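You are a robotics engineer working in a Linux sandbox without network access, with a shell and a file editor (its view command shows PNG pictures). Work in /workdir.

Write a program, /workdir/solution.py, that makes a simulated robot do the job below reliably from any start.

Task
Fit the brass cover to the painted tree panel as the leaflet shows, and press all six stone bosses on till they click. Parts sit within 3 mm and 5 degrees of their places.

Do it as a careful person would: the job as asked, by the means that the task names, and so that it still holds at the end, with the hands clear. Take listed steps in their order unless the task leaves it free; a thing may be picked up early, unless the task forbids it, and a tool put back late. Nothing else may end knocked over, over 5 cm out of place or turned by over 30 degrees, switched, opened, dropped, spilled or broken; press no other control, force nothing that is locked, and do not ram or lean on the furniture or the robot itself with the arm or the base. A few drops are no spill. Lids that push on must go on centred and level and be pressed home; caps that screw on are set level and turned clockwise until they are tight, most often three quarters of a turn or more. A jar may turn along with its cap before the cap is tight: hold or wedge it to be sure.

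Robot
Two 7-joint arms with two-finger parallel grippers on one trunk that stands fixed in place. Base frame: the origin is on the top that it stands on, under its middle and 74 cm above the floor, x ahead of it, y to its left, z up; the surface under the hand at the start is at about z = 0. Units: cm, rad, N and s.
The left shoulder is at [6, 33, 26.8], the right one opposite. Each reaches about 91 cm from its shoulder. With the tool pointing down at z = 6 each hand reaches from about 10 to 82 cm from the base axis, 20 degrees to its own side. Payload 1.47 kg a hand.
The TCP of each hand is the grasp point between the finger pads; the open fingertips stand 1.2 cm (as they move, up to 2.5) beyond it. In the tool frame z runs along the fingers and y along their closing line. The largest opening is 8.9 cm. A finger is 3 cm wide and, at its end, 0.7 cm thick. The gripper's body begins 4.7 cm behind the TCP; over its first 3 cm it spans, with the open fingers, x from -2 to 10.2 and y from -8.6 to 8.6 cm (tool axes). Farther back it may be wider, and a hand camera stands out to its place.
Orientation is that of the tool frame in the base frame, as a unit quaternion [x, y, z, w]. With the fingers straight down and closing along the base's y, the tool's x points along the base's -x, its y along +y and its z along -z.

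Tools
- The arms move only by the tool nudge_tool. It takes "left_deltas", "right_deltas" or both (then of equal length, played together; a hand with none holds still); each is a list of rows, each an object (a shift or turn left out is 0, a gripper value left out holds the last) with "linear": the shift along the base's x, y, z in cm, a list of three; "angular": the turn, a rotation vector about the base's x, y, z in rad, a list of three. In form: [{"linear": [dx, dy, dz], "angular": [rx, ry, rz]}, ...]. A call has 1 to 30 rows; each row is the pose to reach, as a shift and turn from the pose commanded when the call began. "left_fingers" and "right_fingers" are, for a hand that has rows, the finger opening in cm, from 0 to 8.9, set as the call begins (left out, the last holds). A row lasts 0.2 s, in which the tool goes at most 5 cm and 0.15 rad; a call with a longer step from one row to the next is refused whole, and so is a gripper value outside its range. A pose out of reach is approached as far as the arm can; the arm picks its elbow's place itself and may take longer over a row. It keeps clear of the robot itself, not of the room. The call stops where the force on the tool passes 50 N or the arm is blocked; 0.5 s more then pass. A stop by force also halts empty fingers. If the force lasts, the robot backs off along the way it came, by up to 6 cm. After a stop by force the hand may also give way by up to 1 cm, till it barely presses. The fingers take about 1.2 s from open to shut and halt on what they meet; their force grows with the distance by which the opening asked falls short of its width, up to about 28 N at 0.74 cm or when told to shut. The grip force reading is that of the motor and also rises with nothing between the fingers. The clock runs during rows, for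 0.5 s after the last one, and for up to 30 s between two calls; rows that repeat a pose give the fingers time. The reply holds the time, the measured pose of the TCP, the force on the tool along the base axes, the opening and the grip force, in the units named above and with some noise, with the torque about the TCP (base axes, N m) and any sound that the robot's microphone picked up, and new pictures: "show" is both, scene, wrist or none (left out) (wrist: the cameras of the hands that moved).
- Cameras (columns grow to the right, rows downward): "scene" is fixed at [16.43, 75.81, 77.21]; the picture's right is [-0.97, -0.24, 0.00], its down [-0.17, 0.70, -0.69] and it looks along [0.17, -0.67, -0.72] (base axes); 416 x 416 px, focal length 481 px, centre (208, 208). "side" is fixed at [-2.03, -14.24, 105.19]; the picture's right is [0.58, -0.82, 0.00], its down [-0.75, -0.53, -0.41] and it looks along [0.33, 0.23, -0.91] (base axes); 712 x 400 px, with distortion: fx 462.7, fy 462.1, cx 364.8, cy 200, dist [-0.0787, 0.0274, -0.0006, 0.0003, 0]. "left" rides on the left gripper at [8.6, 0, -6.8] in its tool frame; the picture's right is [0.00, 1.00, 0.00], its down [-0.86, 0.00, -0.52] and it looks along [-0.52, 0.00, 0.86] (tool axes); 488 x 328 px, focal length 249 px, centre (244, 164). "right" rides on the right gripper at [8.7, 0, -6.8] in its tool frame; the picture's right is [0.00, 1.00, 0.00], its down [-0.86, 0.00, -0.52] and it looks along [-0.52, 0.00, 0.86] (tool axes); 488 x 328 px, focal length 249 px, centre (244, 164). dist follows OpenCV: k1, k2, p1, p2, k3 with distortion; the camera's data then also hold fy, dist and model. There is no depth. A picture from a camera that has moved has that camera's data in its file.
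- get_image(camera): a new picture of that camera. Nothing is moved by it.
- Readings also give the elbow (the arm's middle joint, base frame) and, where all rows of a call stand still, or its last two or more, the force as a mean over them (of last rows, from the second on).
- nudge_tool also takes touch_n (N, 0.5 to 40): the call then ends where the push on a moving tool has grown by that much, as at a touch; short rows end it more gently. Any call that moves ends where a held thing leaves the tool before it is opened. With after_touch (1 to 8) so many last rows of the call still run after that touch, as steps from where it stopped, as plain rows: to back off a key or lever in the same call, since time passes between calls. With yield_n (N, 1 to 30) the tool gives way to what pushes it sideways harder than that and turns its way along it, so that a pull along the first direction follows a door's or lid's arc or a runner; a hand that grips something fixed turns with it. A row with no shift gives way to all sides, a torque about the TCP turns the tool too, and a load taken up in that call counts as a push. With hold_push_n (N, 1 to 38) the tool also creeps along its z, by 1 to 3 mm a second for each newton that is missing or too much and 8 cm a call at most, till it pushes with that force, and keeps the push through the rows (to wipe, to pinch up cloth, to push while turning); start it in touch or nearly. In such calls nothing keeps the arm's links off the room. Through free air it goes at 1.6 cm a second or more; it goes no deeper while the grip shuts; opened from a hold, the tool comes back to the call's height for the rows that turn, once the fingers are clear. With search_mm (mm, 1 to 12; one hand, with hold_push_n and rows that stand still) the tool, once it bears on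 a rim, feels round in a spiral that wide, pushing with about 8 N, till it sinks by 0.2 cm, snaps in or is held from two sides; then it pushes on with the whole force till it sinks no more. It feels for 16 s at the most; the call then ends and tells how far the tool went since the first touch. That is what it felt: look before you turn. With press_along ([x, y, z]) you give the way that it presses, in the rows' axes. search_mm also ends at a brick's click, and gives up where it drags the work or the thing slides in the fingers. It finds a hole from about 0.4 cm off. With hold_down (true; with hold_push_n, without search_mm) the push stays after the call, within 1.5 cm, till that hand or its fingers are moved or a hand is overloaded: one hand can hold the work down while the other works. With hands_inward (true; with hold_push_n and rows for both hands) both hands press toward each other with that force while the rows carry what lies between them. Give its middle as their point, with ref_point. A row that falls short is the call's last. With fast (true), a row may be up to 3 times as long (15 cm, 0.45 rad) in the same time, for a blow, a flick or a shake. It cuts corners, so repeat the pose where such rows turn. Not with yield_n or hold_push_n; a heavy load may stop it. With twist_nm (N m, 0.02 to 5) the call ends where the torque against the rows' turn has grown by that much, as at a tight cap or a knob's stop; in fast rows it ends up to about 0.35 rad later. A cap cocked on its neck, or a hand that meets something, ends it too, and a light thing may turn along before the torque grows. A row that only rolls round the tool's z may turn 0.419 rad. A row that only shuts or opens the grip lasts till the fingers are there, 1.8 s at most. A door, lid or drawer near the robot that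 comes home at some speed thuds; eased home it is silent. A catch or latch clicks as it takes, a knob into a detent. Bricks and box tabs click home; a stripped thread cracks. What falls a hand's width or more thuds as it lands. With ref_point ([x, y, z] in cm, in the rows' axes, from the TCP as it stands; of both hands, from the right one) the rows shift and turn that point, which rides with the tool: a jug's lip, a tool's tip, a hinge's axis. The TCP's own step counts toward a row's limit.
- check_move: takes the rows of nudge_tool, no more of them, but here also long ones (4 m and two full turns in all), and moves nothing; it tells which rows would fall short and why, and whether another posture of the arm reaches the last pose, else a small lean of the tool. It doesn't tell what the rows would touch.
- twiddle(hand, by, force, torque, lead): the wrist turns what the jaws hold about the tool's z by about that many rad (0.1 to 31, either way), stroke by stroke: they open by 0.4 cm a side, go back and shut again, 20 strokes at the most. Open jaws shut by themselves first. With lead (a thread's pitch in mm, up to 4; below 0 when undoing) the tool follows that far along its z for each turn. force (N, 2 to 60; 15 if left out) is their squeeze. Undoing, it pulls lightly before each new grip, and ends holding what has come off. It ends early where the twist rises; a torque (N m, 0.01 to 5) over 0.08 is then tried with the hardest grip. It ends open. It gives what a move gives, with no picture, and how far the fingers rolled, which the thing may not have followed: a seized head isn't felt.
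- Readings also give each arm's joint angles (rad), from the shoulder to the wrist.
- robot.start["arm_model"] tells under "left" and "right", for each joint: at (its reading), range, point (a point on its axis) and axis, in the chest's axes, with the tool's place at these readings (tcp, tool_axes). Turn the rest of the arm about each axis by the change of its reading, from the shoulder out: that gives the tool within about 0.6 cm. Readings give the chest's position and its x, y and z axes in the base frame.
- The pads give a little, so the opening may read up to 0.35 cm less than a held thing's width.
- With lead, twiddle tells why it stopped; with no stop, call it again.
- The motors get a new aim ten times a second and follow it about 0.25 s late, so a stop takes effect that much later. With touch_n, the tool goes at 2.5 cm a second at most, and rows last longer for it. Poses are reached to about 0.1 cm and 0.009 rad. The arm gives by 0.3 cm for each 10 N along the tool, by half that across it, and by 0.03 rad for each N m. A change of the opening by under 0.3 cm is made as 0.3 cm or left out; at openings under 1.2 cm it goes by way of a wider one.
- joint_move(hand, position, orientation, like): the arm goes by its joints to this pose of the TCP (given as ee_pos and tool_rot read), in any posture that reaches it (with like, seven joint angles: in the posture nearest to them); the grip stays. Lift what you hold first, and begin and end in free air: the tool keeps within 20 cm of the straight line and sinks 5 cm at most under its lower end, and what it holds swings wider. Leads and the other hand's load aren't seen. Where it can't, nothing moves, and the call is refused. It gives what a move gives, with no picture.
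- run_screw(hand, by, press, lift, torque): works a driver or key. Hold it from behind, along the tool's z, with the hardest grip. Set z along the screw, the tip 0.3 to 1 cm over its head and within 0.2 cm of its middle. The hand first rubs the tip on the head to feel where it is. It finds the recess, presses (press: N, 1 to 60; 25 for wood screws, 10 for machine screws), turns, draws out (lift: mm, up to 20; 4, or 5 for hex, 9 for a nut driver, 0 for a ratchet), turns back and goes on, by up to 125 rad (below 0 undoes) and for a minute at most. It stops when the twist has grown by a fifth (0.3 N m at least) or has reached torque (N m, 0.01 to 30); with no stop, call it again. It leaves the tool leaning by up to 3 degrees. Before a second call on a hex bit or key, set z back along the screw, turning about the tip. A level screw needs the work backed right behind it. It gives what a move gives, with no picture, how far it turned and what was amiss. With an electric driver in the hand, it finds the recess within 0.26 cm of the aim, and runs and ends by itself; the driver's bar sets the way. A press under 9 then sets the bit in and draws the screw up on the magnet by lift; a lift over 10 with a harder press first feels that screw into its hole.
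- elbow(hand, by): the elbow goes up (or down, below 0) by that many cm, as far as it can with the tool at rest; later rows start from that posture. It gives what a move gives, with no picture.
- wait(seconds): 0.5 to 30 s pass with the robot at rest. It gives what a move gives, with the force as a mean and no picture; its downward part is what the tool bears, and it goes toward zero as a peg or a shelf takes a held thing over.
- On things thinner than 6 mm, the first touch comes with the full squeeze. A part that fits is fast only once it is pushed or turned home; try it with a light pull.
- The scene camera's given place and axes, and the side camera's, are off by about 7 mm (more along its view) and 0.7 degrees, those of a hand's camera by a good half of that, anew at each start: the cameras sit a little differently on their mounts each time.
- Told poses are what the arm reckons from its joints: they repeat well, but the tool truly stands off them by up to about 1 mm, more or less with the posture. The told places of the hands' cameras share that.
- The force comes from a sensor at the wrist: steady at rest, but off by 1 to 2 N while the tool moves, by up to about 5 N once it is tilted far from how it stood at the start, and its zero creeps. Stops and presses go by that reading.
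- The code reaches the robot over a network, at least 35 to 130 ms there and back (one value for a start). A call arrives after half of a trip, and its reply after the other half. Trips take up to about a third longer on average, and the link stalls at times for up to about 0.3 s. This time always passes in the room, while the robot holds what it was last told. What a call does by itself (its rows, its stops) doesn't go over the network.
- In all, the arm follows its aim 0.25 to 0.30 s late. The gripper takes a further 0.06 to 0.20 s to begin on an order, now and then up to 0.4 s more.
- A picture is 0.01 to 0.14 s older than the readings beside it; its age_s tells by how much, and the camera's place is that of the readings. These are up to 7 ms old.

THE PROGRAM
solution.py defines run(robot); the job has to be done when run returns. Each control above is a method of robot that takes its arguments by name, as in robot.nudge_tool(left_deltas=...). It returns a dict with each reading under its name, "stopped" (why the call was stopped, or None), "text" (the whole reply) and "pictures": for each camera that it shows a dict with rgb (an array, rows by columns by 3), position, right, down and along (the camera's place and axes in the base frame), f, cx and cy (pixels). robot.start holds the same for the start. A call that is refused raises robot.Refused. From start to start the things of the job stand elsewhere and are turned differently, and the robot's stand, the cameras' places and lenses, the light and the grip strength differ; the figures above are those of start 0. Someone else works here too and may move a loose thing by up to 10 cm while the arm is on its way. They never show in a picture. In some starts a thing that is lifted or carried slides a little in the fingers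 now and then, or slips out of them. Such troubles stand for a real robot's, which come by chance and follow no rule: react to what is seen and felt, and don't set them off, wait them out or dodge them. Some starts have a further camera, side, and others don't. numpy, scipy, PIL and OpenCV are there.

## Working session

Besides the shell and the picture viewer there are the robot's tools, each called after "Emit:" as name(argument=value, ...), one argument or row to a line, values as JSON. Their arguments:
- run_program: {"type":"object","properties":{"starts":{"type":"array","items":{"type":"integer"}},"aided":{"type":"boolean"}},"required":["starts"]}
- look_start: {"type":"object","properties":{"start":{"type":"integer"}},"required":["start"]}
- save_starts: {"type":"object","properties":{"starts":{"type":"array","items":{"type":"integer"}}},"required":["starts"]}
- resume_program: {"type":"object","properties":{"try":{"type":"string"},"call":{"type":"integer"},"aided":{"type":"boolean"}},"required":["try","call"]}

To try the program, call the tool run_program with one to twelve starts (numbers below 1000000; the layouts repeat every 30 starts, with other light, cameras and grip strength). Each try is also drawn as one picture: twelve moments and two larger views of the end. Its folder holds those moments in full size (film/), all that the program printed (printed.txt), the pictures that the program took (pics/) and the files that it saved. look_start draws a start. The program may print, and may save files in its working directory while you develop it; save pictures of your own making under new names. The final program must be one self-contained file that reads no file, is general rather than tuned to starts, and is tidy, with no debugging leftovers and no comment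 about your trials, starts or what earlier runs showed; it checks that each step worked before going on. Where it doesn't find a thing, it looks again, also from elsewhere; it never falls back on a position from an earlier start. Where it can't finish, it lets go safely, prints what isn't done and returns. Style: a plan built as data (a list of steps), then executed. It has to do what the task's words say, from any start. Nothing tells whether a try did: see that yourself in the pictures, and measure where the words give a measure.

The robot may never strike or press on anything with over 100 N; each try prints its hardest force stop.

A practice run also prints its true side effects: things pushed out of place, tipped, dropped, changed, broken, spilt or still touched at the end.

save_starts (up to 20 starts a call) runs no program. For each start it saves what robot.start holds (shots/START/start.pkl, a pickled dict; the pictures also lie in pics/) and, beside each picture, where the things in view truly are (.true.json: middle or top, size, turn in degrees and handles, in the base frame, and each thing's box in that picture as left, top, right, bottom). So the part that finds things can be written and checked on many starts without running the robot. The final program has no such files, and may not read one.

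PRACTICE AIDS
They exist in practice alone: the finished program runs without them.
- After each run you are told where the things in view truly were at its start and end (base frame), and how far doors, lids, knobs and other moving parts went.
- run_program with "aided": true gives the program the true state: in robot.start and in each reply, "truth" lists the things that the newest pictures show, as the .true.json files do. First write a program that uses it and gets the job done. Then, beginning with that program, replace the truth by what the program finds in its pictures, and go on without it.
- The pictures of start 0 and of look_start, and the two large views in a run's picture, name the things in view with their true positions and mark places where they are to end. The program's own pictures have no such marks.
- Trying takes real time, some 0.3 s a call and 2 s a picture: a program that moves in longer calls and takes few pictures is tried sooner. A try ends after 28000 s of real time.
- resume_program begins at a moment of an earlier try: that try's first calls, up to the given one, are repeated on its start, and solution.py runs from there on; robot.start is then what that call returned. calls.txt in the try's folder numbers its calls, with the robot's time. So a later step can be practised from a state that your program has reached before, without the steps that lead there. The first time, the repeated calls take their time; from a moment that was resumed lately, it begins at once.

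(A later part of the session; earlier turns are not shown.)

```bash
cd /workdir && cat src/10_vision.py
```

```text
# ---------------------------------------------------------------- pictures

def disc(radius):
    return cv2.getStructuringElement(cv2.MORPH_ELLIPSE, (2 * radius + 1,) * 2)


def filled(image):
    """A map with its small enclosed gaps, such as highlights and pearls, filled in."""
    image = cv2.morphologyEx(image.astype(np.float32), cv2.MORPH_CLOSE, np.ones((3, 3)))
    _, labels, stats, _ = cv2.connectedComponentsWithStats((image < 0.5).astype(np.uint8), connectivity=4)
    gaps = (stats[labels, cv2.CC_STAT_AREA] < 300) & (labels > 0)
    return np.maximum(image, cv2.dilate(gaps.astype(np.float32), disc(1)))


class View:
    """A hand camera's picture, with maps of how much each pixel looks like each material."""

    def __init__(self, picture, tool, opening, offset, mount, tint, painted):
        axes = np.column_stack([picture["right"], picture["down"], picture["along"]])
        self.told = pose(offset[:3, :3] @ Rotation.from_matrix(axes).as_matrix(), apply(tool, [CAMERA_PLACE])[0])
        self.camera = self.told @ mount
        self.lens = np.array([[picture["f"], 0, picture["cx"] - 0.5],
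                              [0, picture["f"], picture["cy"] - 0.5], [0, 0, 1]])
        self.fingers = [apply(tool, solid) for solid in finger_solids(opening)]
        self.rgb = cv2.GaussianBlur(picture["rgb"].astype(np.float32), (0, 0), 0.7)
        self.shape = self.rgb.shape[:2]
        red, green, blue = np.log(self.rgb + 6).transpose(2, 0, 1)
        self.warm, self.yellow = warm, yellow = red - green - float(tint[0]), green - blue - float(tint[1])
        glare = ramp(self.rgb[..., 0], 200, 240)
        golden = ramp(yellow + 0.14 * ramp(self.rgb[..., 0], 140, 210), 0.32, 0.48)
        brass = golden * ramp(warm, -0.06, 0.04) * ramp(warm, 0.52, 0.42)
        brass *= np.where(self.cover(painted), ramp(yellow - warm, 0.22, 0.32) * ramp(warm, 0.04, 0.12), 1)
        self.stone = {"red": filled(ramp(warm - yellow, 0.2, 0.45) * ramp(warm, 0.3, 0.5)),
                      "green": filled(ramp(warm, -0.14, -0.32) * ramp(yellow, 0.1, 0.22))}
        stones = np.maximum(*self.stone.values())
        self.near_stone = cv2.dilate(cv2.erode(stones, np.ones((2, 2))), disc(3))
        rim = np.maximum(golden, ramp(warm, 0.25, 0.4)) * self.near_stone
        self.part = filled(np.clip(brass + glare + stones + rim, 0, 1))
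        light = self.rgb.max(2) + 6
        sunk = ramp(cv2.morphologyEx(light, cv2.MORPH_CLOSE, disc(8)) / light, 1.5, 2.1)
        self.bore = sunk * cv2.erode(self.part, disc(2)) * (1 - self.near_stone)
        self.blue = ramp(yellow, -0.1, -0.25) * ramp(warm, 0, -0.15)
        self.paper = ramp(np.hypot(warm, yellow), 0.13, 0.08)

    def project(self, points):
        local = (np.asarray(points) - self.camera[:3, 3]) @ self.camera[:3, :3]
        pixels = local @ self.lens.T
        return pixels[..., :2] / np.maximum(pixels[..., 2:], 0.5)

    def homography(self, origin, first, second):
        """From coordinates along two vectors of a plane to pixels."""
        plane = np.column_stack([first, second, origin - self.camera[:3, 3]])
        return self.lens @ self.camera[:3, :3].T @ plane

    def on_level(self, pixels, height):
        rays = np.column_stack([pixels, np.ones(len(pixels))]) @ inverse(self.lens).T @ self.camera[:3, :3].T
        return self.camera[:3, 3] + rays * (height - self.camera[2, 3]) / rays[:, 2:]

    def sample(self, image, pixels):
        return map_coordinates(image, [pixels[..., 1], pixels[..., 0]], output=float, order=1, mode="nearest")

    def inside(self, pixels, border=1):
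        return ((pixels > border) & (pixels < np.array(self.shape[::-1]) - 1 - border)).all(-1)

    def shows(self, pixels, hidden):
        return self.inside(pixels) & (self.sample(hidden.astype(np.float32), pixels) == 0)

    def cover(self, solids, margin=0):
        """The pixels that convex solids cover."""
        canvas = np.zeros(self.shape, np.uint8)
        for solid in solids:
            ahead = (solid - self.camera[:3, 3]) @ self.camera[:3, 2] > 1
            if ahead.sum() > 2:
                fill(canvas, self.project(solid[ahead]))
        return cv2.dilate(canvas, disc(margin)) > 0

    def behind_fingers(self):
        return self.cover(self.fingers, 3)


def fill(canvas, pixels, value=255):
    hull = cv2.convexHull(np.round(np.clip(pixels, -2e4, 2e4) * 16).astype(np.int32))
    cv2.fillConvexPoly(canvas, hull, value, shift=4)


# ---------------------------------------------------------------- the panel and the cameras' mounts

PANEL_CORNERS = np.array([(x * PANEL_HALF[0], y * PANEL_HALF[1], BLUE_TOP)
                          for x, y in ((1, 1), (-1, 1), (-1, -1), (1, -1))])


def level_pose(x, y, yaw):
    return shift(x, y) @ turn(Z, np.degrees(yaw))


def spot_panel(view):
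    """The panel's rough pose, with x from the painted ground to the tree's top, or None."""
    contours, _ = cv2.findContours((view.blue > 0.5).astype(np.uint8), cv2.RETR_EXTERNAL, cv2.CHAIN_APPROX_SIMPLE)
    for contour in sorted(contours, key=cv2.contourArea, reverse=True)[:3]:
        outline = view.on_level(contour[:, 0], PANEL_TOP)[:, :2]
        centre, size, angle = cv2.minAreaRect(outline.astype(np.float32))
        if np.abs(np.sort(size)[::-1] - 2 * np.array(PANEL_HALF)).max() < 2:
            yaw = np.radians(angle + (90 if size[0] < size[1] else 0))
            ends = [level_pose(*centre, yaw + half_turn) for half_turn in (0, np.pi)]
            sky = lattice((5, 7.5), (-5, 5), (PANEL_TOP, PANEL_TOP), 1)
            return max(ends, key=lambda end: view.sample(view.blue, view.project(apply(end, sky))).mean())
    return None


def panel_edge_points(view, panel, reach):
    """Pixels where the blue face ends, near its expected edges, and the edge that each is on."""
    corners = apply(panel, PANEL_CORNERS)
    blueness, hidden = view.rgb[..., 2] - view.rgb[..., 0], view.behind_fingers().astype(np.float32)
    offsets, span = np.arange(-reach - 3, reach + 3.01, 0.25), 24
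    edges, pixels = [], []
    for edge, (a, b) in enumerate(zip(corners, np.roll(corners, -1, 0))):
        line = view.project(a + (b - a) * np.linspace(0.03, 0.97, 50)[:, None])
        along = unit(line[-1] - line[0])
        outward = np.array([along[1], -along[0]])
        outward *= np.sign(outward @ (line[25] - view.project(corners.mean(0))))
        probes = line[:, None] + offsets[:, None] * outward
        profiles = np.mean([view.sample(blueness, probes + k * along) for k in (-1, 0, 1)], 0)
        usable = view.inside(probes).all(1) & (view.sample(hidden, probes).max(1) == 0)
        for point, profile in zip(line[usable], profiles[usable]):
            k = np.argmax(profile[:-span] - profile[span:])
            high, low = profile[k], profile[k + span]
            if high > 10 and low < 0:
                depth = 0.25 * (ramp(profile[k:k + span + 1], low, high).sum() - 0.5)
                edges.append(edge)
                pixels.append(point + (offsets[k] + depth) * outward)
    return np.array(edges, int), np.array(pixels).reshape(-1, 2)


def calibrate(views, panel, leeway):
    """The camera's mount and the panel's pose, turned within a leeway, that fit all views, and the misfit in pixels."""
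    def misses(values, found):
        corners = apply(level_pose(*values[6:]), PANEL_CORNERS)
        gaps = [values[:6] / [0.5, 0.5, 0.8, 0.01, 0.01, 0.01], (values[8:] - heading) / leeway]
        for view, (edges, pixels) in zip(views, found):
            view.camera = view.told @ twist(values[:6])
            ends = view.project(corners)
            along = (np.roll(ends, -1, 0) - ends)[edges]
            away = pixels - ends[edges]
            gaps.append((away[:, 0] * along[:, 1] - away[:, 1] * along[:, 0]) / np.hypot(*along.T))
        return np.concatenate(gaps)

    heading = np.radians(heading_of(panel))
    values = np.r_[np.zeros(6), panel[:2, 3], heading]
    for reach in (20, 6, 2):
        found = [panel_edge_points(view, level_pose(*values[6:]), reach) for view in views]
        values = least_squares(misses, values, loss="soft_l1", f_scale=0.3, x_scale="jac", args=(found,)).x
        gaps = misses(values, found)
    misfit = np.median(np.abs(gaps)) if len(gaps) > 60 * len(views) else np.inf
    return twist(values[:6]), level_pose(*values[6:]), misfit


def tint_of(views, panel):
    """The camera's colour cast: how far the board round the panel is off its own colour."""
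    x, y = PANEL_HALF
    wood = apply(panel, lattice((-x - 4, x + 4), (-y - 12, y + 12), (BOARD_TOP, BOARD_TOP), 0.5))
    colours = []
    for view in views:
        pixels = view.project(wood)
        hidden = view.behind_fingers() | view.cover([apply(panel, PANEL_CORNERS)], 20) | (view.part > 0.3)
        pixels = pixels[view.shows(pixels, hidden)]
        colours.append(np.column_stack([view.sample(view.warm, pixels), view.sample(view.yellow, pixels)]))
    return np.median(np.vstack(colours), 0) - (0.10, 0.16)


def standardised(values):
    return (values - values.mean()) / (values.std() + 1e-6)


class Painting:
    """The colours of the painted tree, by which the panel is followed when it shifts in its cleats."""

    def __init__(self, views, panel, hidden):
        points = lattice((-7.4, 7.4), (-5.4, 5.4), (PANEL_TOP, PANEL_TOP), 0.1)
        colours, counts = np.zeros((2, len(points)))
        for view, mask in zip(views, hidden):
            pixels = view.project(apply(panel, points))
            shown = view.shows(pixels, mask)
            colours, counts = colours + shown * view.sample(view.yellow, pixels), counts + shown
        self.points, self.colours = points[counts > 0], (colours / np.maximum(counts, 1))[counts > 0]

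    def follow(self, view, panel, hidden):
        """The panel's pose as a view has it, or None if the view shows too little of the painting."""
        def misses(values, image):
            swollen = points * (1 + values[3], 1 + values[3], 1)
            colours = view.sample(image, view.project(apply(panel @ level_pose(*values[:3]), swollen)))
            return np.r_[standardised(colours) - known, 100 * values[3]]

        shown = view.shows(view.project(apply(panel, self.points)), hidden)
        if (self.colours[shown] > 0).sum() < 0.3 * (self.colours > 0).sum():
            return None
        points, known = self.points[shown], standardised(self.colours[shown])
        values = np.zeros(4)
        for blur in (4, 1):
            image = cv2.GaussianBlur(view.yellow, (0, 0), blur)
            values = least_squares(misses, values, loss="soft_l1", f_scale=0.4, x_scale=(1, 1, 0.2, 0.2),
                                   args=(image,), max_nfev=25).x
        return panel @ level_pose(*values[:3]) if np.mean(misses(values, image) ** 2) < 0.25 else None


# ---------------------------------------------------------------- fitting outlines

class Patch:
    """The piece of a view round a part, to compare with the part's drawn outline."""
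    FINE = 3

    def __init__(self, view, kind, guess, ignored, blur):
        self.view, self.kind = view, kind
        pixels = view.project(apply(guess, kind.vertices))
        self.scale = view.lens[0, 0] / distance(view.camera, guess)
        self.step = max(1, int(blur * self.scale / 1.2))
        self.blur = max(0.8, blur * self.scale / self.step)
        border = 1.2 * self.scale + 3 * blur * self.scale
        self.low = np.maximum(pixels.min(0) - border, 0).astype(int)
        high = np.minimum(pixels.max(0) + border, view.shape[::-1]).astype(int)
        self.size = (high - self.low) // self.step
        self.usable = self.size.min() > 4
        if self.usable:
            if kind is ARCH:
                ignored = ignored | view.cover([apply(guess, pearl) for pearl in PEARLS], 1)
            self.weight = (self.crop((~ignored).astype(np.float32)) > 0.99).astype(np.float32)
            maps = [view.part] + ([view.stone[kind.colour], view.bore] if kind.colour else [])
            self.seen = self.soften([self.crop(image) for image in maps])

    def crop(self, image):
        (x, y), (right, bottom) = self.low, self.low + self.size * self.step
        return cv2.resize(image[y:bottom, x:right], tuple(self.size), interpolation=cv2.INTER_AREA)

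    def soften(self, layers):
        return np.array([cv2.GaussianBlur(layer * self.weight, (0, 0), self.blur) for layer in layers])

    def draw(self, matrix):
        """The part's outline and, for a boss, those of its stone and its bore."""
        def outline(solid):
            pixels = self.view.project(apply(matrix, solid))
            return (pixels - self.low + 0.5) * self.FINE / self.step - 0.5

        layers = [np.zeros(self.size[::-1] * self.FINE, np.uint8) for _ in self.seen]
        for solid in self.kind.solids:
            fill(layers[0], outline(solid))
        if self.kind.colour:
            eye_height = (self.view.camera[:3, 3] - matrix[:3, 3]) @ matrix[:3, 2]
            fill(layers[1], outline(self.kind.stone))
            if eye_height < COLLAR / 2:
                fill(layers[1], outline(self.kind.pieces[0]), 0)
            if eye_height < -COLLAR / 2:
                fill(layers[2], outline(BORE))
        return self.soften([cv2.resize(layer, tuple(self.size), interpolation=cv2.INTER_AREA) / np.float32(255)
                            for layer in layers])

    def areas(self, matrix):
        """The areas that the picture contradicts, that are drawn and that it bears out."""
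        drawn = self.draw(matrix)
        near = cv2.dilate((drawn[0] > 0.5).astype(np.uint8), disc(int(0.35 * self.scale / self.step) + 1))
        wrong = (drawn[:2] - self.seen[:2]) ** 2 * near
        gain = (drawn * (2 * self.seen - drawn)).sum((1, 2)) @ [1, 1, 2][:len(drawn)]
        return np.array([wrong.sum(), drawn[0].sum(), gain]) * (self.step / self.scale) ** 2


class Evidence:
    """Views of a part, with the pixels to leave out of each."""

    def __init__(self, views, ignored):
        self.views, self.ignored = views, ignored

    def patches(self, kind, guess, blur):
        patches = [Patch(view, kind, guess, mask, blur) for view, mask in zip(self.views, self.ignored)]
        return [patch for patch in patches if patch.usable]

    def judge(self, kind, matrix, patches=None):
        patches = self.patches(kind, matrix, 0.08) if patches is None else patches
        wrong, area, gain = np.sum([(0, 0, 0)] + [patch.areas(matrix) for patch in patches], 0)
        return Part(kind, matrix, wrong / area if area > 0.5 else 1.0, gain)

    def fit(self, kind, guess, spread, blurs=(0.25, 0.08), axes=None):
        """The part near guess whose outline fits the views best.

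        spread says how far it may stray along and about each of its own axes, or those of the pose axes.
        """
        def moved(values):
            return frame @ twist(values) @ inverse(frame) @ guess

        frame = guess if axes is None else placed(axes, guess[:3, 3])
        lever = max(kind.half_length, 1.0)
        free = [k for k in range(6) if spread[k] > 0]
        prior = np.r_[1 / np.array(spread, float)[free] ** 2, 1 / 0.06 ** 2]
        values = np.zeros(6)
        for blur in blurs:
            patches = self.patches(kind, moved(values), blur)
            steps = np.diag(blur * np.array([1, 1, 1, 1 / min(lever, 2.5), 1 / lever, 1 / lever]))[free]
            for _ in range(6):
                normal, pull = np.diag(prior), -prior * np.r_[values[free], 0]
                for patch in patches:
                    drawn = patch.draw(moved(values))
                    slopes = [(patch.draw(moved(values + step)) - patch.draw(moved(values - step))) / (2 * step.sum())
                              for step in steps]
                    swell = np.hypot(*np.gradient(drawn, axis=(1, 2))) * patch.scale / patch.step
                    columns = np.reshape(slopes + [swell], (len(free) + 1, -1))
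                    normal += columns @ columns.T
                    pull += columns @ (patch.seen - drawn).ravel()
                change = np.linalg.solve(normal, pull)[:-1]
                size = np.abs(change / steps.sum(1)).max()
                values[free] += change / max(1, size / 2.5)
                if size < 0.1:
                    break
        return self.judge(kind, moved(values), patches)

    def slid(self, kind, guess, blurs=(0.25, 0.08)):
        """The part that fits the views best when it is only slid and turned on the level."""
        return self.fit(kind, guess, (1, 1, 0, 0, 0, 0.3 * (kind.form != "boss")), blurs, levelled(guess))

    def pearls_show(self, arch_pose):
        """Whether the arch's upper face is the one with the pearls."""
        def yellowness(view, angles):
            lift = np.sign(arch_pose[2, 2]) * (PLATE / 2 + 0.08)
            dots = np.column_stack([3.6 * np.cos(angles), 3.6 * np.sin(angles), 0 * angles + lift])
            return np.median(view.sample(view.yellow, view.project(apply(arch_pose, dots))))

        between = (PEARL_ANGLES[1:] + PEARL_ANGLES[:-1]) / 2
        return max(yellowness(view, between) - yellowness(view, PEARL_ANGLES) for view in self.views) > 0.1

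    def tipped_boss(self, kind, rough):
        """The boss near a rough pose, leaning whichever way fits best."""
        middle = self.fit(kind, rough, (1, 1, 1, 0, 0, 0), (0.4, 0.2)).pose @ shift(z=0.15)
        leans = [turn(Z, yaw) @ turn(Y, tilt) for tilt, count in ((0, 1), (40, 8), (90, 12), (135, 10), (180, 1))
                 for yaw in np.arange(count) * 360 / count]
        patches = self.patches(kind, middle, 0.15)
        guesses = sorted((middle @ lean @ shift(z=-0.15) for lean in leans),
                         key=lambda guess: -self.judge(kind, guess, patches).gain)
        return max((self.fit(kind, guess, (1, 1, 1, 0.5, 0.5, 0), (0.25, 0.08)) for guess in guesses[:4]), key=gain_of)


def gain_of(part):
    return part.gain
```

```bash
cd /workdir && cat src/20_room.py src/30_hand.py
```

```text
# ---------------------------------------------------------------- the room

CELL = 0.25
GRID_ORIGIN, GRID_SHAPE = np.array([-10.0, -85.0]), (640, 370)
GRID = np.dstack([np.dstack(np.indices(GRID_SHAPE)[::-1]) * CELL + GRID_ORIGIN, np.zeros(GRID_SHAPE)])
SHOULDERS = {"left": (6.0, 33.0), "right": (6.0, -33.0)}
TABLE = ((-32.0, 31.0), (-55.0, 55.0))
WALL_AHEAD, WALL_RIGHT = 37.0, -62.0


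def cells_of(points):
    return (np.asarray(points)[..., :2] - GRID_ORIGIN) / CELL


def footprint(solids):
    canvas = np.zeros(GRID_SHAPE, np.uint8)
    for solid in solids:
        fill(canvas, cells_of(solid))
    return canvas > 0


def grown(image, radius):
    return cv2.dilate(image.astype(np.float32), disc(int(round(radius / CELL))))


def look_up(image, points):
    """What a map, or each of a stack of maps, holds under some points."""
    cells = np.clip(np.round(cells_of(points)).astype(np.int32), 0, np.array(GRID_SHAPE[::-1], np.int32) - 1)
    return image[..., cells[..., 1], cells[..., 0]]


def on_grid(view, image, level):
    """What a map of a view shows over each cell, at a level; 0 where the view is too oblique."""
    to_pixels = view.homography(np.r_[GRID_ORIGIN, level], CELL * X, CELL * Y)
    values = cv2.warpPerspective(image.astype(np.float32), to_pixels, GRID_SHAPE[::-1],
                                 flags=cv2.INTER_LINEAR | cv2.WARP_INVERSE_MAP)
    steep = footprint([ring(1.3 * (view.camera[2, 3] - level), level, *view.camera[:2, 3])])
    return values * steep


def tent(leaflet):
    """The leaflet as a solid; its pose is at the middle of its front foot."""
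    across = (-LEAFLET_HALF_WIDTH, LEAFLET_HALF_WIDTH)
    return apply(leaflet, np.vstack([box((0, LEAFLET_DEPTH), across, (0,)),
                                     box((LEAFLET_DEPTH / 2,), across, (LEAFLET_HEIGHT,))]))


def spot_leaflet(views, near, span, pitch):
    """The pose of the leaflet, within span of a pose, at whose edges the white paper best ends, or None."""
    def edges(inset):
        half = LEAFLET_HALF_WIDTH - inset
        ups = np.linspace(0.01, 0.35, 8)[:, None] * (LEAFLET_DEPTH / 2, 0, LEAFLET_HEIGHT)
        return np.vstack([np.linspace(-half * Y, half * Y, 29) + inset * X, ups - half * Y, ups + half * Y])

    options = np.array([near @ shift(*spot) for spot in lattice(*span, (0, 0), pitch)])
    scores = np.zeros(len(options))
    for view in views:
        paper = np.where(view.behind_fingers(), 0, view.paper)
        inner, outer = (view.project(apply(options, edges(inset))) for inset in (pitch + 0.2, -pitch - 0.2))
        step = view.sample(paper, inner) - view.sample(paper, outer)
        scores += (step * (view.inside(inner) & view.inside(outer))).sum(1)
    return options[scores >= 0.93 * scores.max()].mean(0) if scores.max() > 15 else None


class Room:
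    """What stands where, as heights over a grid of the table."""

    def __init__(self, panel, leaflet):
        self.board, self.panel, self.leaflet = panel, panel, leaflet
        self.places = []
        self.loose = np.zeros(GRID_SHAPE, np.float32)
        self.outlines = np.zeros(GRID_SHAPE, np.float32)
        x, y = PANEL_HALF
        self.slab = apply(panel, box((-x, x), (-y, y), (BOARD_TOP, PANEL_TOP)))
        self.cleats = [apply(panel, box((a * (x - 2.8), a * (x + 1.0)), (b * (y - 2.8), b * (y + 1.0)), (1.2, 1.9)))
                       for a in (1, -1) for b in (1, -1)]
        self.bases = [drum(r, zs, *at) for at in SHOULDERS.values() for r, zs in ((6.5, (0, 1.5)), (5.5, (0, 33)))]
        self.post = drum(6.5, (0, 60))
        local = apply(inverse(panel), GRID)
        self.on_board = (np.abs(local[..., :2]) < BOARD_HALF).all(-1)
        self.on_panel = footprint([self.slab])
        self.on_table = np.all([(local[..., k] > low) & (local[..., k] < high)
                                for k, (low, high) in enumerate(TABLE)], 0)
        self.ground = np.where(self.on_panel, PANEL_TOP, BOARD_TOP * self.on_board)
        front = apply(inverse(leaflet), GRID)
        slope = LEAFLET_HEIGHT * (1 - np.abs(2 * front[..., 0] / LEAFLET_DEPTH - 1))
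        self.tall = np.where(np.abs(front[..., 1]) < LEAFLET_HALF_WIDTH + 0.3, np.maximum(slope, 0), 0)
        self.tall[(local[..., 0] > WALL_AHEAD) | (local[..., 1] < WALL_RIGHT) | footprint([self.post])] = 200
        self.for_links = grown(np.maximum(self.tall, self.ground), 6)
        self.tall[footprint([ring(8, 0, *at) for at in SHOULDERS.values()])] = 33
        self.tall[footprint([ring(8, 0)]) | (GRID[..., 0] < 0)] = 200
        self.update()

    @property
    def pins(self):
        return [apply(self.panel, drum(0.25, (PANEL_TOP, PIN_TOP), *pin)) for pin in CORNER_PINS + ARCH_PINS]

    @property
    def fitted(self):
        """The parts that are in their places."""
        return [Part(kind, self.panel @ place) for kind, place in self.places]

    @property
    def painted(self):
        return [apply(self.panel, area) for area in PAINTED_AREAS]

    def update(self):
        """Rebuild the height maps, from a tight one to one with much room to spare."""
        heights = np.maximum(self.ground, grown(self.tall, 0.25))
        for solid in self.cleats + self.pins + solids_of(self.fitted):
            heights = np.maximum(heights, footprint([solid]) * solid[:, 2].max())
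        self.support = np.where(heights < 7, heights, self.ground)
        heights = np.maximum(heights, self.loose)
        self.heights = np.array([grown(heights, margin) for margin in (0, 0.25, 0.5, 0.75, 1.5)])

    def spare(self, points):
        """For each set of points, over how many of the height maps it stays: 0 is a collision."""
        return (look_up(self.heights, points) < points[..., 2] - 0.1).all(-1).sum(0)

    def clutter(self, view):
        """The pixels of a view in which no loose part can be made out."""
        bosses = solids_of(part for part in self.fitted if part.kind.colour)
        tall = view.cover(bosses + self.bases + [self.post, tent(self.leaflet)], 2)
        brassy = view.cover(self.pins + self.cleats + solids_of(self.fitted), 2) & (view.near_stone < 0.7)
        sides = view.cover([self.slab], 2) & ~view.cover([self.slab[1::2]])
        return view.behind_fingers() | tall | brassy | sides

    def is_at_panel(self, part, margin=0.0):
        return look_up(grown(self.on_panel, margin), apply(part.pose, part.kind.points)).any()

    def evidence(self, views, part):
        """Views of a loose part, without what may hide it or be taken for it."""
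        ignored, position = [self.clutter(view) for view in views], part.pose[:3, 3]
        if not self.is_at_panel(part):
            ignored = [mask | view.cover([self.slab]) for view, mask in zip(views, ignored)]
        for view, mask in zip(views, ignored):
            eye = apply(inverse(self.board), view.camera[None, :3, 3])[0]
            for axis, sense in itertools.product((0, 1), (1, -1)):
                edge = BOARD_HALF[axis]
                spans = [(-half, half) for half in BOARD_HALF]
                if sense * eye[axis] < edge and not look_up(self.on_board, position):
                    spans[axis] = (sense * (edge - 1.0), sense * edge)
                    mask |= view.cover([apply(self.board, box(*spans, (BOARD_TOP,)))]) & (view.part < 0.5)
        return Evidence(views, ignored)

    def settled(self, kind, matrix, nudge=(0, 0)):
        """The pose, near the given one, in which a part rests on what is under it."""
        for _ in range(3):
            points = apply(matrix, kind.points)
            weight = apply(matrix, [kind.balance_point])[0] + (*nudge, 0)
            levers = np.column_stack([np.ones(len(points)), points[:, :2] - weight[:2]])
            gaps = points[:, 2] - look_up(self.support, points)
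            rise, *slope = linprog([1, 0, 0], -levers, gaps, bounds=[(None, None), (-0.4, 0.4), (-0.4, 0.4)]).x
            matrix = shift(*weight + rise * Z) @ twist(np.array([0, 0, 0, slope[1], -slope[0], 0])) \
                @ shift(*-weight) @ matrix
        return matrix

    def resting(self, evidence, kind, attitude):
        """The part that fits the views best while it rests in about that attitude."""
        attitude = placed(attitude, [*attitude[:2, 3], 0])
        low = apply(attitude, kind.vertices)[:, 2].min()
        flat = shift(z=look_up(self.support, apply(attitude, [kind.balance_point])[0]) - low) @ attitude
        flat = evidence.slid(kind, flat, (0.5, 0.2, 0.08))
        points = apply(flat.pose, kind.points)
        if kind.form == "boss" or np.ptp(look_up(self.support, points)) < 0.1:
            return flat
        sunk = (points[:, 2] < look_up(self.support, points) - 0.1).mean() > 0.08
        options = [] if sunk else [flat]
        for nudge in ((0.5, 0.5), (-0.5, 0.5), (0.5, -0.5), (-0.5, -0.5)):
            rest = self.settled(kind, flat.pose, nudge)
            if all(np.abs(rest - option.pose)[2].max() > 0.05 for option in options):
                rest = self.settled(kind, evidence.slid(kind, rest).pose, nudge)
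                options.append(evidence.slid(kind, rest, (0.08,)))
        return max(options, key=gain_of)

    def recognise(self, kinds, rough, views):
        """The kind and the full pose of the loose part near a level pose, whichever way up it lies."""
        evidence = self.evidence(views, Part(kinds[0], rough))
        if kinds[0].form == "boss":
            free = max((evidence.tipped_boss(kind, rough) for kind in kinds), key=gain_of)
            rest = max((self.resting(evidence, kind, placed(rough, free.pose[:3, 3])) for kind in kinds), key=gain_of)
        else:
            rolls = (0, 180, 90, -90) if kinds[0].form == "strip" else (0,)
            rest = max((self.resting(evidence, kind, rough @ turn(X, roll)) for kind in kinds for roll in rolls),
                       key=gain_of)
            free = evidence.fit(rest.kind, rest.pose, (1, 1, 1, 0.5, 0.5, 0.5), (0.4, 0.15, 0.08))
        trust = 0.985 if rest.kind.form != "boss" and self.is_at_panel(rest, 1.5) else 0.93
        best = rest if rest.gain > trust * free.gain else free
        if best.kind is ARCH and not evidence.pearls_show(best.pose):
            best.pose = best.pose @ turn(X, 180)
        return best

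    def carve(self, views, without=None):
        """Enter the loose things on which the views agree, where at least two of them see."""
        levels = np.arange(0.5, 5.6, 0.6)
        sums, counts = np.zeros((2, len(levels)) + GRID_SHAPE, np.float32)
        for view in views:
            seen = view.part if without is None else view.part * ~view.cover(without.solids(), 3)
            clear = ~self.clutter(view)
            beside_panel = clear & ~view.cover([self.slab])
            for k, level in enumerate(levels):
                valid = on_grid(view, clear if level > PANEL_TOP else beside_panel, level) > 0.99
                sums[k] += on_grid(view, seen, level) * valid
                counts[k] += valid
        levels = levels[:, None, None]
        counted = (counts >= 2) & self.on_table & (levels > self.ground) & (levels < self.ground + 2)
        shares = sums * counted / np.maximum(counts, 1)
        heights = ((shares > 0.66) * (levels + 0.7)).max(0)
        heights *= cv2.morphologyEx((heights > 0).astype(np.uint8), cv2.MORPH_OPEN, np.ones((2, 2)))
        self.loose = np.where(counted.any(0), heights, self.loose)
        self.outlines = np.where(counted.any(0), ramp(shares.max(0), 0.4, 0.9), self.outlines)
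        if without is not None:
            self.forget(without)
        self.update()

    def forget(self, part):
        kept = grown(footprint(part.solids()), 0.4) == 0
        self.loose, self.outlines = self.loose * kept, self.outlines * kept

    def find_loose(self):
        """Level poses of the things on the map that have the plan view of a part, big ones first."""
        left, found = self.outlines.astype(np.float32), []
        for kinds, most in (([LONG_STRIP, SHORT_STRIP], 5), ([ARCH], 1), ([GREEN_BOSS], 8)):
            for _ in range(most):
                part = min((best_match(kind, left) for kind in kinds), key=lambda match: match.misfit)
                if part.misfit > 0.5:
                    break
                part.pose[2, 3] = look_up(self.support, part.pose[:3, 3]) + PLATE / 2
                found.append(part)
                left = left * (grown(footprint(part.solids()), 1.0) == 0)
        return found


def best_match(kind, outlines):
    """The level part of a kind whose plan view best matches a map."""
    best = Part(kind, np.eye(4), 1.0)
    if not outlines.any():
        return best
    half = int((kind.half_length + 2.5) / CELL)
    rows, columns = np.nonzero(outlines)
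    area = np.pad(outlines[rows.min():rows.max() + 1, columns.min():columns.max() + 1], half)
    core = np.diag([1, 0.45, 1, 1]) if kind.form == "strip" else np.eye(4)
    for yaw in range(0, {"strip": 180, "arch": 360, "boss": 1}[kind.form], 3 if kind.form == "strip" else 6):
        inner, whole = np.zeros((2, 2 * half + 1, 2 * half + 1), np.uint8)
        for solid in kind.solids:
            fill(inner, apply(turn(Z, yaw) @ core, solid)[:, :2] / CELL + half, 1)
            fill(whole, apply(turn(Z, yaw), solid)[:, :2] / CELL + half, 1)
        rim = grown(whole, 1.75) - grown(whole, 0.75)
        template = (inner / inner.sum() - 1.5 * rim / rim.sum()).astype(np.float32)
        _, score, _, at = cv2.minMaxLoc(cv2.matchTemplate(area, template, cv2.TM_CCORR))
        if 1 - score < best.misfit:
            position = (np.array(at) + (columns.min(), rows.min())) * CELL + GRID_ORIGIN
            best = Part(kind, shift(*position) @ turn(Z, yaw), 1 - score)
    return best


# ---------------------------------------------------------------- the arms

def spin(axis, angles):
    """Rotation matrices about one axis for an array of angles."""
    cross = np.cross(np.eye(3), unit(axis))
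    return np.eye(3) + np.sin(angles)[:, None, None] * cross + (1 - np.cos(angles))[:, None, None] * (cross @ cross)


class Arm:
    """An arm's kinematics, worked out for stacks of postures or poses."""
    JOINT_STIFFNESS = 100 * np.array([1250, 1250, 850, 850, 850, 650, 650])
    TOOL_GIVE = np.array([0.015, 0.015, 0.03])

    def __init__(self, start, side):
        model = start["arm_model"][side]
        chest, axes = np.array(start["chest position"]), np.array(start["chest axes"])
        self.at, self.limits = np.array(model["at"]), np.array(model["range"])
        self.points, self.axes = np.array(model["point"]) @ axes + chest, np.array(model["axis"]) @ axes
        tool_axes = Rotation.from_matrix((np.array(model["tool_axes"]) @ axes).T).as_matrix()
        self.tool = pose(tool_axes, np.array(model["tcp"]) @ axes + chest)

    def forward(self, postures):
        """The tool's poses, and the joints' places and axes."""
        motion = np.tile(np.eye(4), (len(postures), 1, 1))
        points, axes = [], []
        for joint, (point, axis) in enumerate(zip(self.points, self.axes)):
            points.append(motion[:, :3, :3] @ point + motion[:, :3, 3])
            axes.append(motion[:, :3, :3] @ axis)
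            motion[:, :3, :3] = motion[:, :3, :3] @ spin(axis, postures[:, joint] - self.at[joint])
            motion[:, :3, 3] = points[-1] - motion[:, :3, :3] @ point
        return motion @ self.tool, np.stack(points, 1), np.stack(axes, 1)

    def solve(self, tools, seeds=None):
        """Postures with the elbow up for the tool's poses, and whether each is reached."""
        if seeds is None:
            wrist = tools[:, :3, 3] - 22 * tools[:, :3, 2] - self.points[0]
            bearing, level = np.arctan2(wrist[:, 1], wrist[:, 0]), tools @ DOWN
            yaw = np.arctan2(level[:, 1, 0] - level[:, 0, 1], level[:, 0, 0] + level[:, 1, 1])
            sense = np.sign(self.axes[0, 2])
            seeds = np.tile([0, 0, 0, 2.1, 0, 1.1, 0], (len(tools), 1))
            seeds[:, 0], seeds[:, 6] = sense * bearing, -sense * wrap(yaw - bearing - np.pi)
        postures = seeds.copy()
        for step in range(30):
            reached, points, axes = self.forward(postures)
            turns = Rotation.from_matrix(tools[:, :3, :3] @ reached[:, :3, :3].transpose(0, 2, 1)).as_rotvec()
            miss = np.hstack([tools[:, :3, 3] - reached[:, :3, 3], 25 * turns])
            slopes = np.concatenate([np.cross(axes, reached[:, None, :3, 3] - points), 25 * axes], 2)
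            relax = -postures * [0, 0, 0.3, 0, 0.15, 0, 0] * (step < 22)
            rest = miss - np.einsum("nj,njk->nk", relax, slopes)
            damped = slopes.transpose(0, 2, 1) @ slopes + 2 * np.eye(6)
            change = relax + (slopes @ np.linalg.solve(damped, rest[..., None]))[..., 0]
            change /= np.maximum(1, np.abs(change).max(1, keepdims=True) / 0.4)
            postures = np.clip(postures + change, self.limits[:, 0] + 0.12, self.limits[:, 1] - 0.12)
        return postures, (np.linalg.norm(miss, axis=1) < 0.1) & (postures[:, 3] > 0.45)

    def give(self, posture, force):
        """The shift and the turn by which the upright tool and the joints yield to a force on the tool."""
        (tool,), (points,), (axes,) = self.forward(posture[None])
        slopes = np.hstack([np.cross(axes, tool[:3, 3] - points), axes])
        return (slopes[:, :3] @ force / self.JOINT_STIFFNESS) @ slopes + np.r_[self.TOOL_GIVE * force, 0, 0, 0]

    def links(self, postures):
        """Points along the arm: five on its foot and shoulder, then on by the elbow to the fingers and the camera."""
        tools, points, axes = self.forward(postures)
        shoulder = points[:, 0]
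        trunk = [shoulder * (1, 1, share) for share in (0.2, 0.45, 0.7)] + [shoulder + 6.5 * axes[:, 1] * side for side in (1, -1)]
        chain = [shoulder, points[:, 3], points[:, 5], points[:, 6] - 9 * tools[:, :3, 2]]
        between = [a + (b - a) * share for a, b in zip(chain, chain[1:]) for share in (0, 0.33, 0.66)]
        hand = apply(tools, [(0, 0, -24), (0, 0, -17), (0, 0, -10), (6, 0, -8), (0, 0, -4)])
        return np.concatenate([np.stack(trunk + between, 1), hand], 1)


class Setback(Exception):
    """Something went wrong that a fresh attempt may put right."""


class Refusal(Setback):
    """The robot would not carry out a call."""


class Link:
    """The robot, its latest readings and the sounds heard since they were last cleared."""

    def __init__(self, robot):
        self.robot, self.reading, self.sounds = robot, robot.start, []

    def call(self, control, **arguments):
        try:
            reply = getattr(self.robot, control)(**arguments)
        except self.robot.Refused as refusal:
            raise Refusal(f"{control} was refused: {refusal}") from refusal
        if "time" in reply:
            self.reading = reply
        if reply.get("heard"):
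            self.sounds.append(str(reply["heard"]))
        return reply


class Hand:
    """One arm with its gripper and camera. Its poses are in the frame that both hands share."""
    LEAST_GAP = 13.3

    def __init__(self, link, side):
        self.link, self.side = link, side
        self.arm = Arm(link.robot.start, side)
        self.other = self.room = self.held = None
        self.mount, self.offset, self.tint = np.eye(4), np.eye(4), np.zeros(2)
        self.width = 0.0
        self.mishaps = []
        outward, radius = (40, 37) if side == "left" else (-22, 35)
        self.parking = shift(*SHOULDERS[side], 42) @ turn(Z, outward) @ shift(radius) @ turn(Z, 180) @ DOWN
        self.parked_posture = self.arm.solve(self.parking[None])[0][0]

    def read(self, name):
        return np.array(self.link.reading[f"{self.side}_{name}"], float)

    @property
    def tool(self):
        return self.offset @ pose(Rotation.from_quat(self.read("tool_rot")).as_matrix(), self.read("ee_pos"))

    @property
    def posture(self):
        return self.read("joint angles")

    @property
    def force(self):
        return self.read("wrist_force")

    @property
    def opening(self):
        return float(self.read("gripper_width"))

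    @property
    def has_lost_hold(self):
        return self.held is not None and self.opening < self.width - 0.6

    def view(self):
        picture = self.link.call("get_image", camera=self.side)["pictures"][self.side]
        painted = self.room.painted if self.room else []
        return View(picture, self.tool, self.opening, self.offset, self.mount, self.tint, painted)

    def view_from(self, tool):
        self.travel(tool)
        return self.view()

    def is_nearer_to(self, point):
        return (point[..., 1] > self.room.panel[1, 3]) == (self.side == "left")

    def gaps(self, postures, other_posture):
        """The arm's distance from the other arm in each posture, or 0 where its links meet the room."""
        links, others = self.arm.links(postures), self.other.arm.links(other_posture[None])[0]
        gaps = np.linalg.norm(links[:, 6:, None] - others, axis=-1).min((1, 2))
        if self.room:
            outer = links[:, 8:-3]
            gaps *= (outer[..., 2] - 5.5 > look_up(self.room.for_links, outer)).all(1)
        return gaps

    def rate(self, tools, opening):
        """A cost for standing at each pose, infinite where the arm or the gripper has no room."""
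        costs = np.array([np.inf, 5, 2.5, 1, 0.3, 0])[self.room.spare(apply(tools, gripper_points(opening)))]
        free = np.isfinite(costs)
        if free.any():
            postures, reached = self.arm.solve(tools[free])
            gaps = self.gaps(postures, self.other.parked_posture)
            margins = np.minimum(postures - self.arm.limits[:, 0], self.arm.limits[:, 1] - postures)
            strain = (3 * np.maximum(0.6 - margins, 0).sum(1) + 2 * np.maximum(-postures[:, 1] - 0.8, 0)
                      + 2 * np.maximum(0.9 - postures[:, 3], 0) + 3 * np.maximum(0.4 - postures[:, 5], 0)
                      + 0.15 * np.abs(postures[:, 6]) + np.maximum(self.LEAST_GAP + 5 - gaps, 0))
            costs[free] += np.where(reached & (gaps > self.LEAST_GAP), strain, np.inf)
        for mishap in self.mishaps:
            apart = np.linalg.norm(tools[:, :2, 3] - mishap[:2, 3], axis=1)
            costs += 8 / (1 + apart + 3 * np.linalg.norm(tools[:, :3, :3] - mishap[:3, :3], axis=(1, 2)))
        return costs

    def detours(self, tools):
        """A cost for how far each pose is from the arm's present posture."""
        return 0.3 * np.abs(self.arm.solve(tools)[0] - self.posture).max(1)

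    def way_is_clear(self, start, end, least_gap):
        """Whether the joints can go evenly from one posture to another; near its ends the way may be as tight as they."""
        postures = np.linspace(start, end, int(np.abs(end - start).max() / 0.06) + 3)
        if self.gaps(postures, self.other.posture).min() < least_gap - 0.3:
            return False
        if self.room is None:
            return True
        points = gripper_points(round(self.opening, 1))
        if self.held:
            points = np.vstack([points, apply(self.held.pose, self.held.kind.points)])
        points = apply(self.arm.forward(postures)[0], points)
        spare, lowest = self.room.spare(points - 0.3 * Z), points[..., 2].min(1)
        needed = np.full(len(postures), 4)
        for k in (0, -1):
            near = np.linalg.norm(points - points[k], axis=-1).max(1) < 5
            needed[near] = np.minimum(needed[near], spare[k])
        return (spare >= needed).all() and spare[-1] > 0 and lowest.min() > min(7.5, lowest[0], lowest[-1]) - 0.5

    def routes_to(self, goal):
        """The postures of clear ways to a pose, direct or over one or two higher stations: wide and short ones first."""
        @functools.cache
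        def is_clear(a, b, gap):
            return reached[b] and self.way_is_clear(postures[a], postures[b], gap)

        def length(route):
            climb = stations[route, 2, 3].max() if self.held else 0
            return np.abs(np.diff(postures[route], axis=0)).max(1).sum() + 0.4 * len(route) + 0.15 * climb

        offsets = box((-10, -3, 4, 11), (-7, 0, 7), (4, 12, 26))
        ends = [self.tool, goal]
        stations = np.array(ends + [self.parking] + [shift(*offset) @ end for end in ends for offset in offsets])
        postures, reached = self.arm.solve(stations)
        postures[0] = self.posture
        at_start, at_goal = self.gaps(postures[:2], self.other.posture)
        tight = min(self.LEAST_GAP, at_start)
        for gap in (max(tight, min(self.LEAST_GAP + 4, at_start, at_goal)), tight):
            if is_clear(0, 1, gap):
                yield postures[:2]
            firsts = [k for k in range(2, len(stations)) if is_clear(0, k, gap)]
            lasts = [k for k in range(2, len(stations)) if reached[k] and is_clear(k, 1, gap)]
            routes = [[0, a, 1] if a == b else [0, a, b, 1] for a in firsts for b in lasts]
            for route in sorted(routes, key=length)[:150]:
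                if len(route) == 3 or is_clear(*route[1:3], gap):
                    yield postures[route]

    def stages(self, start, end):
        """Postures that cut a way into stages which are short and straight enough for joint_move."""
        for count in range(1, 8):
            postures = np.linspace(start, end, 2 * count + 1)
            places = self.arm.forward(postures)[0][:, :3, 3]
            bulges = places[1::2] - (places[:-1:2] + places[2::2]) / 2
            if np.abs(end - start).max() < 2.2 * count and np.abs(bulges).max() < 10 and bulges[:, 2].min() > -3.5:
                break
        return postures[2::2]

    @contextlib.contextmanager
    def trying(self, goal):
        """Remember a pose at which something goes wrong, so that others are preferred next time."""
        try:
            yield
        except Setback:
            if not self.has_lost_hold:
                self.mishaps.append(goal)
            raise

    def follow(self, route, goal):
        postures = np.vstack([self.stages(start, end) for start, end in zip(route, route[1:])])
        for told, posture in zip([*self.arm.forward(postures)[0][:-1], inverse(self.offset) @ goal], postures):
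            self.link.call("joint_move", hand=self.side, position=told[:3, 3].tolist(), like=posture.tolist(),
                           orientation=Rotation.from_matrix(told[:3, :3]).as_quat().tolist())
            self.feel_hold()
            if not self.arrived(self.offset @ told):
                raise Setback(f"the {self.side} hand was stopped on its way: {self.link.reading['stopped']}")

    def travel(self, goal):
        """Go by the joints to a pose in free air, by another way if the robot refuses one."""
        with self.trying(goal):
            for passed_over in (0, 1, 4, 12):
                for route in itertools.islice(self.routes_to(goal), passed_over, passed_over + 1):
                    with contextlib.suppress(Refusal):
                        return self.follow(route, goal)
            raise Setback(f"the {self.side} hand finds no clear way")

    def park(self):
        if distance(self.tool, self.parking) > 2:
            self.travel(self.parking)

    def feel_hold(self):
        if self.has_lost_hold:
            raise Setback(f"the {self.held.kind.name} slipped out of the fingers")

    def slide(self, goal, pace=3.0, rests=0, opening=None, **options):
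        """Go straight to a pose by so many cm a row. Tells whether the hand got there unhindered."""
        start, end = inverse(self.offset) @ self.tool, inverse(self.offset) @ goal
        move, rotation = end[:3, 3] - start[:3, 3], rotation_between(start, end)
        count = int(np.clip(np.ceil(max(np.linalg.norm(move) / pace, np.linalg.norm(rotation) / 0.1)), 1, 30 - rests))
        shares = np.minimum(np.arange(1, count + rests + 1) / count, 1)
        options[f"{self.side}_deltas"] = [{"linear": (share * move).tolist(), "angular": (share * rotation).tolist()}
                                          for share in shares]
        if opening is not None:
            options[f"{self.side}_fingers"] = float(opening)
        self.link.call("nudge_tool", **options)
        self.feel_hold()
        return self.arrived(goal)

    def arrived(self, goal):
        there = distance(self.tool, goal) < 0.5 and np.linalg.norm(rotation_between(self.tool, goal)) < 0.04
        return there and not self.link.reading["stopped"]

    def set_fingers(self, opening):
        self.slide(self.tool, opening=opening)

    def rise(self, height, pace=1.2):
        return self.slide(shift(z=height) @ self.tool, pace)

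    def let_go(self):
        self.held = None
        self.set_fingers(self.width + LET_GO)
        self.slide(self.tool @ shift(z=-2.5), pace=0.6)

    def bear(self, force):
        """Move the hand's aim so that the force on the tool comes to the given one."""
        motion = self.arm.give(self.posture, self.force - force)
        self.slide(placed(twist(motion) @ self.tool, self.tool[:3, 3] + motion[:3]), pace=0.2, rests=2)
```

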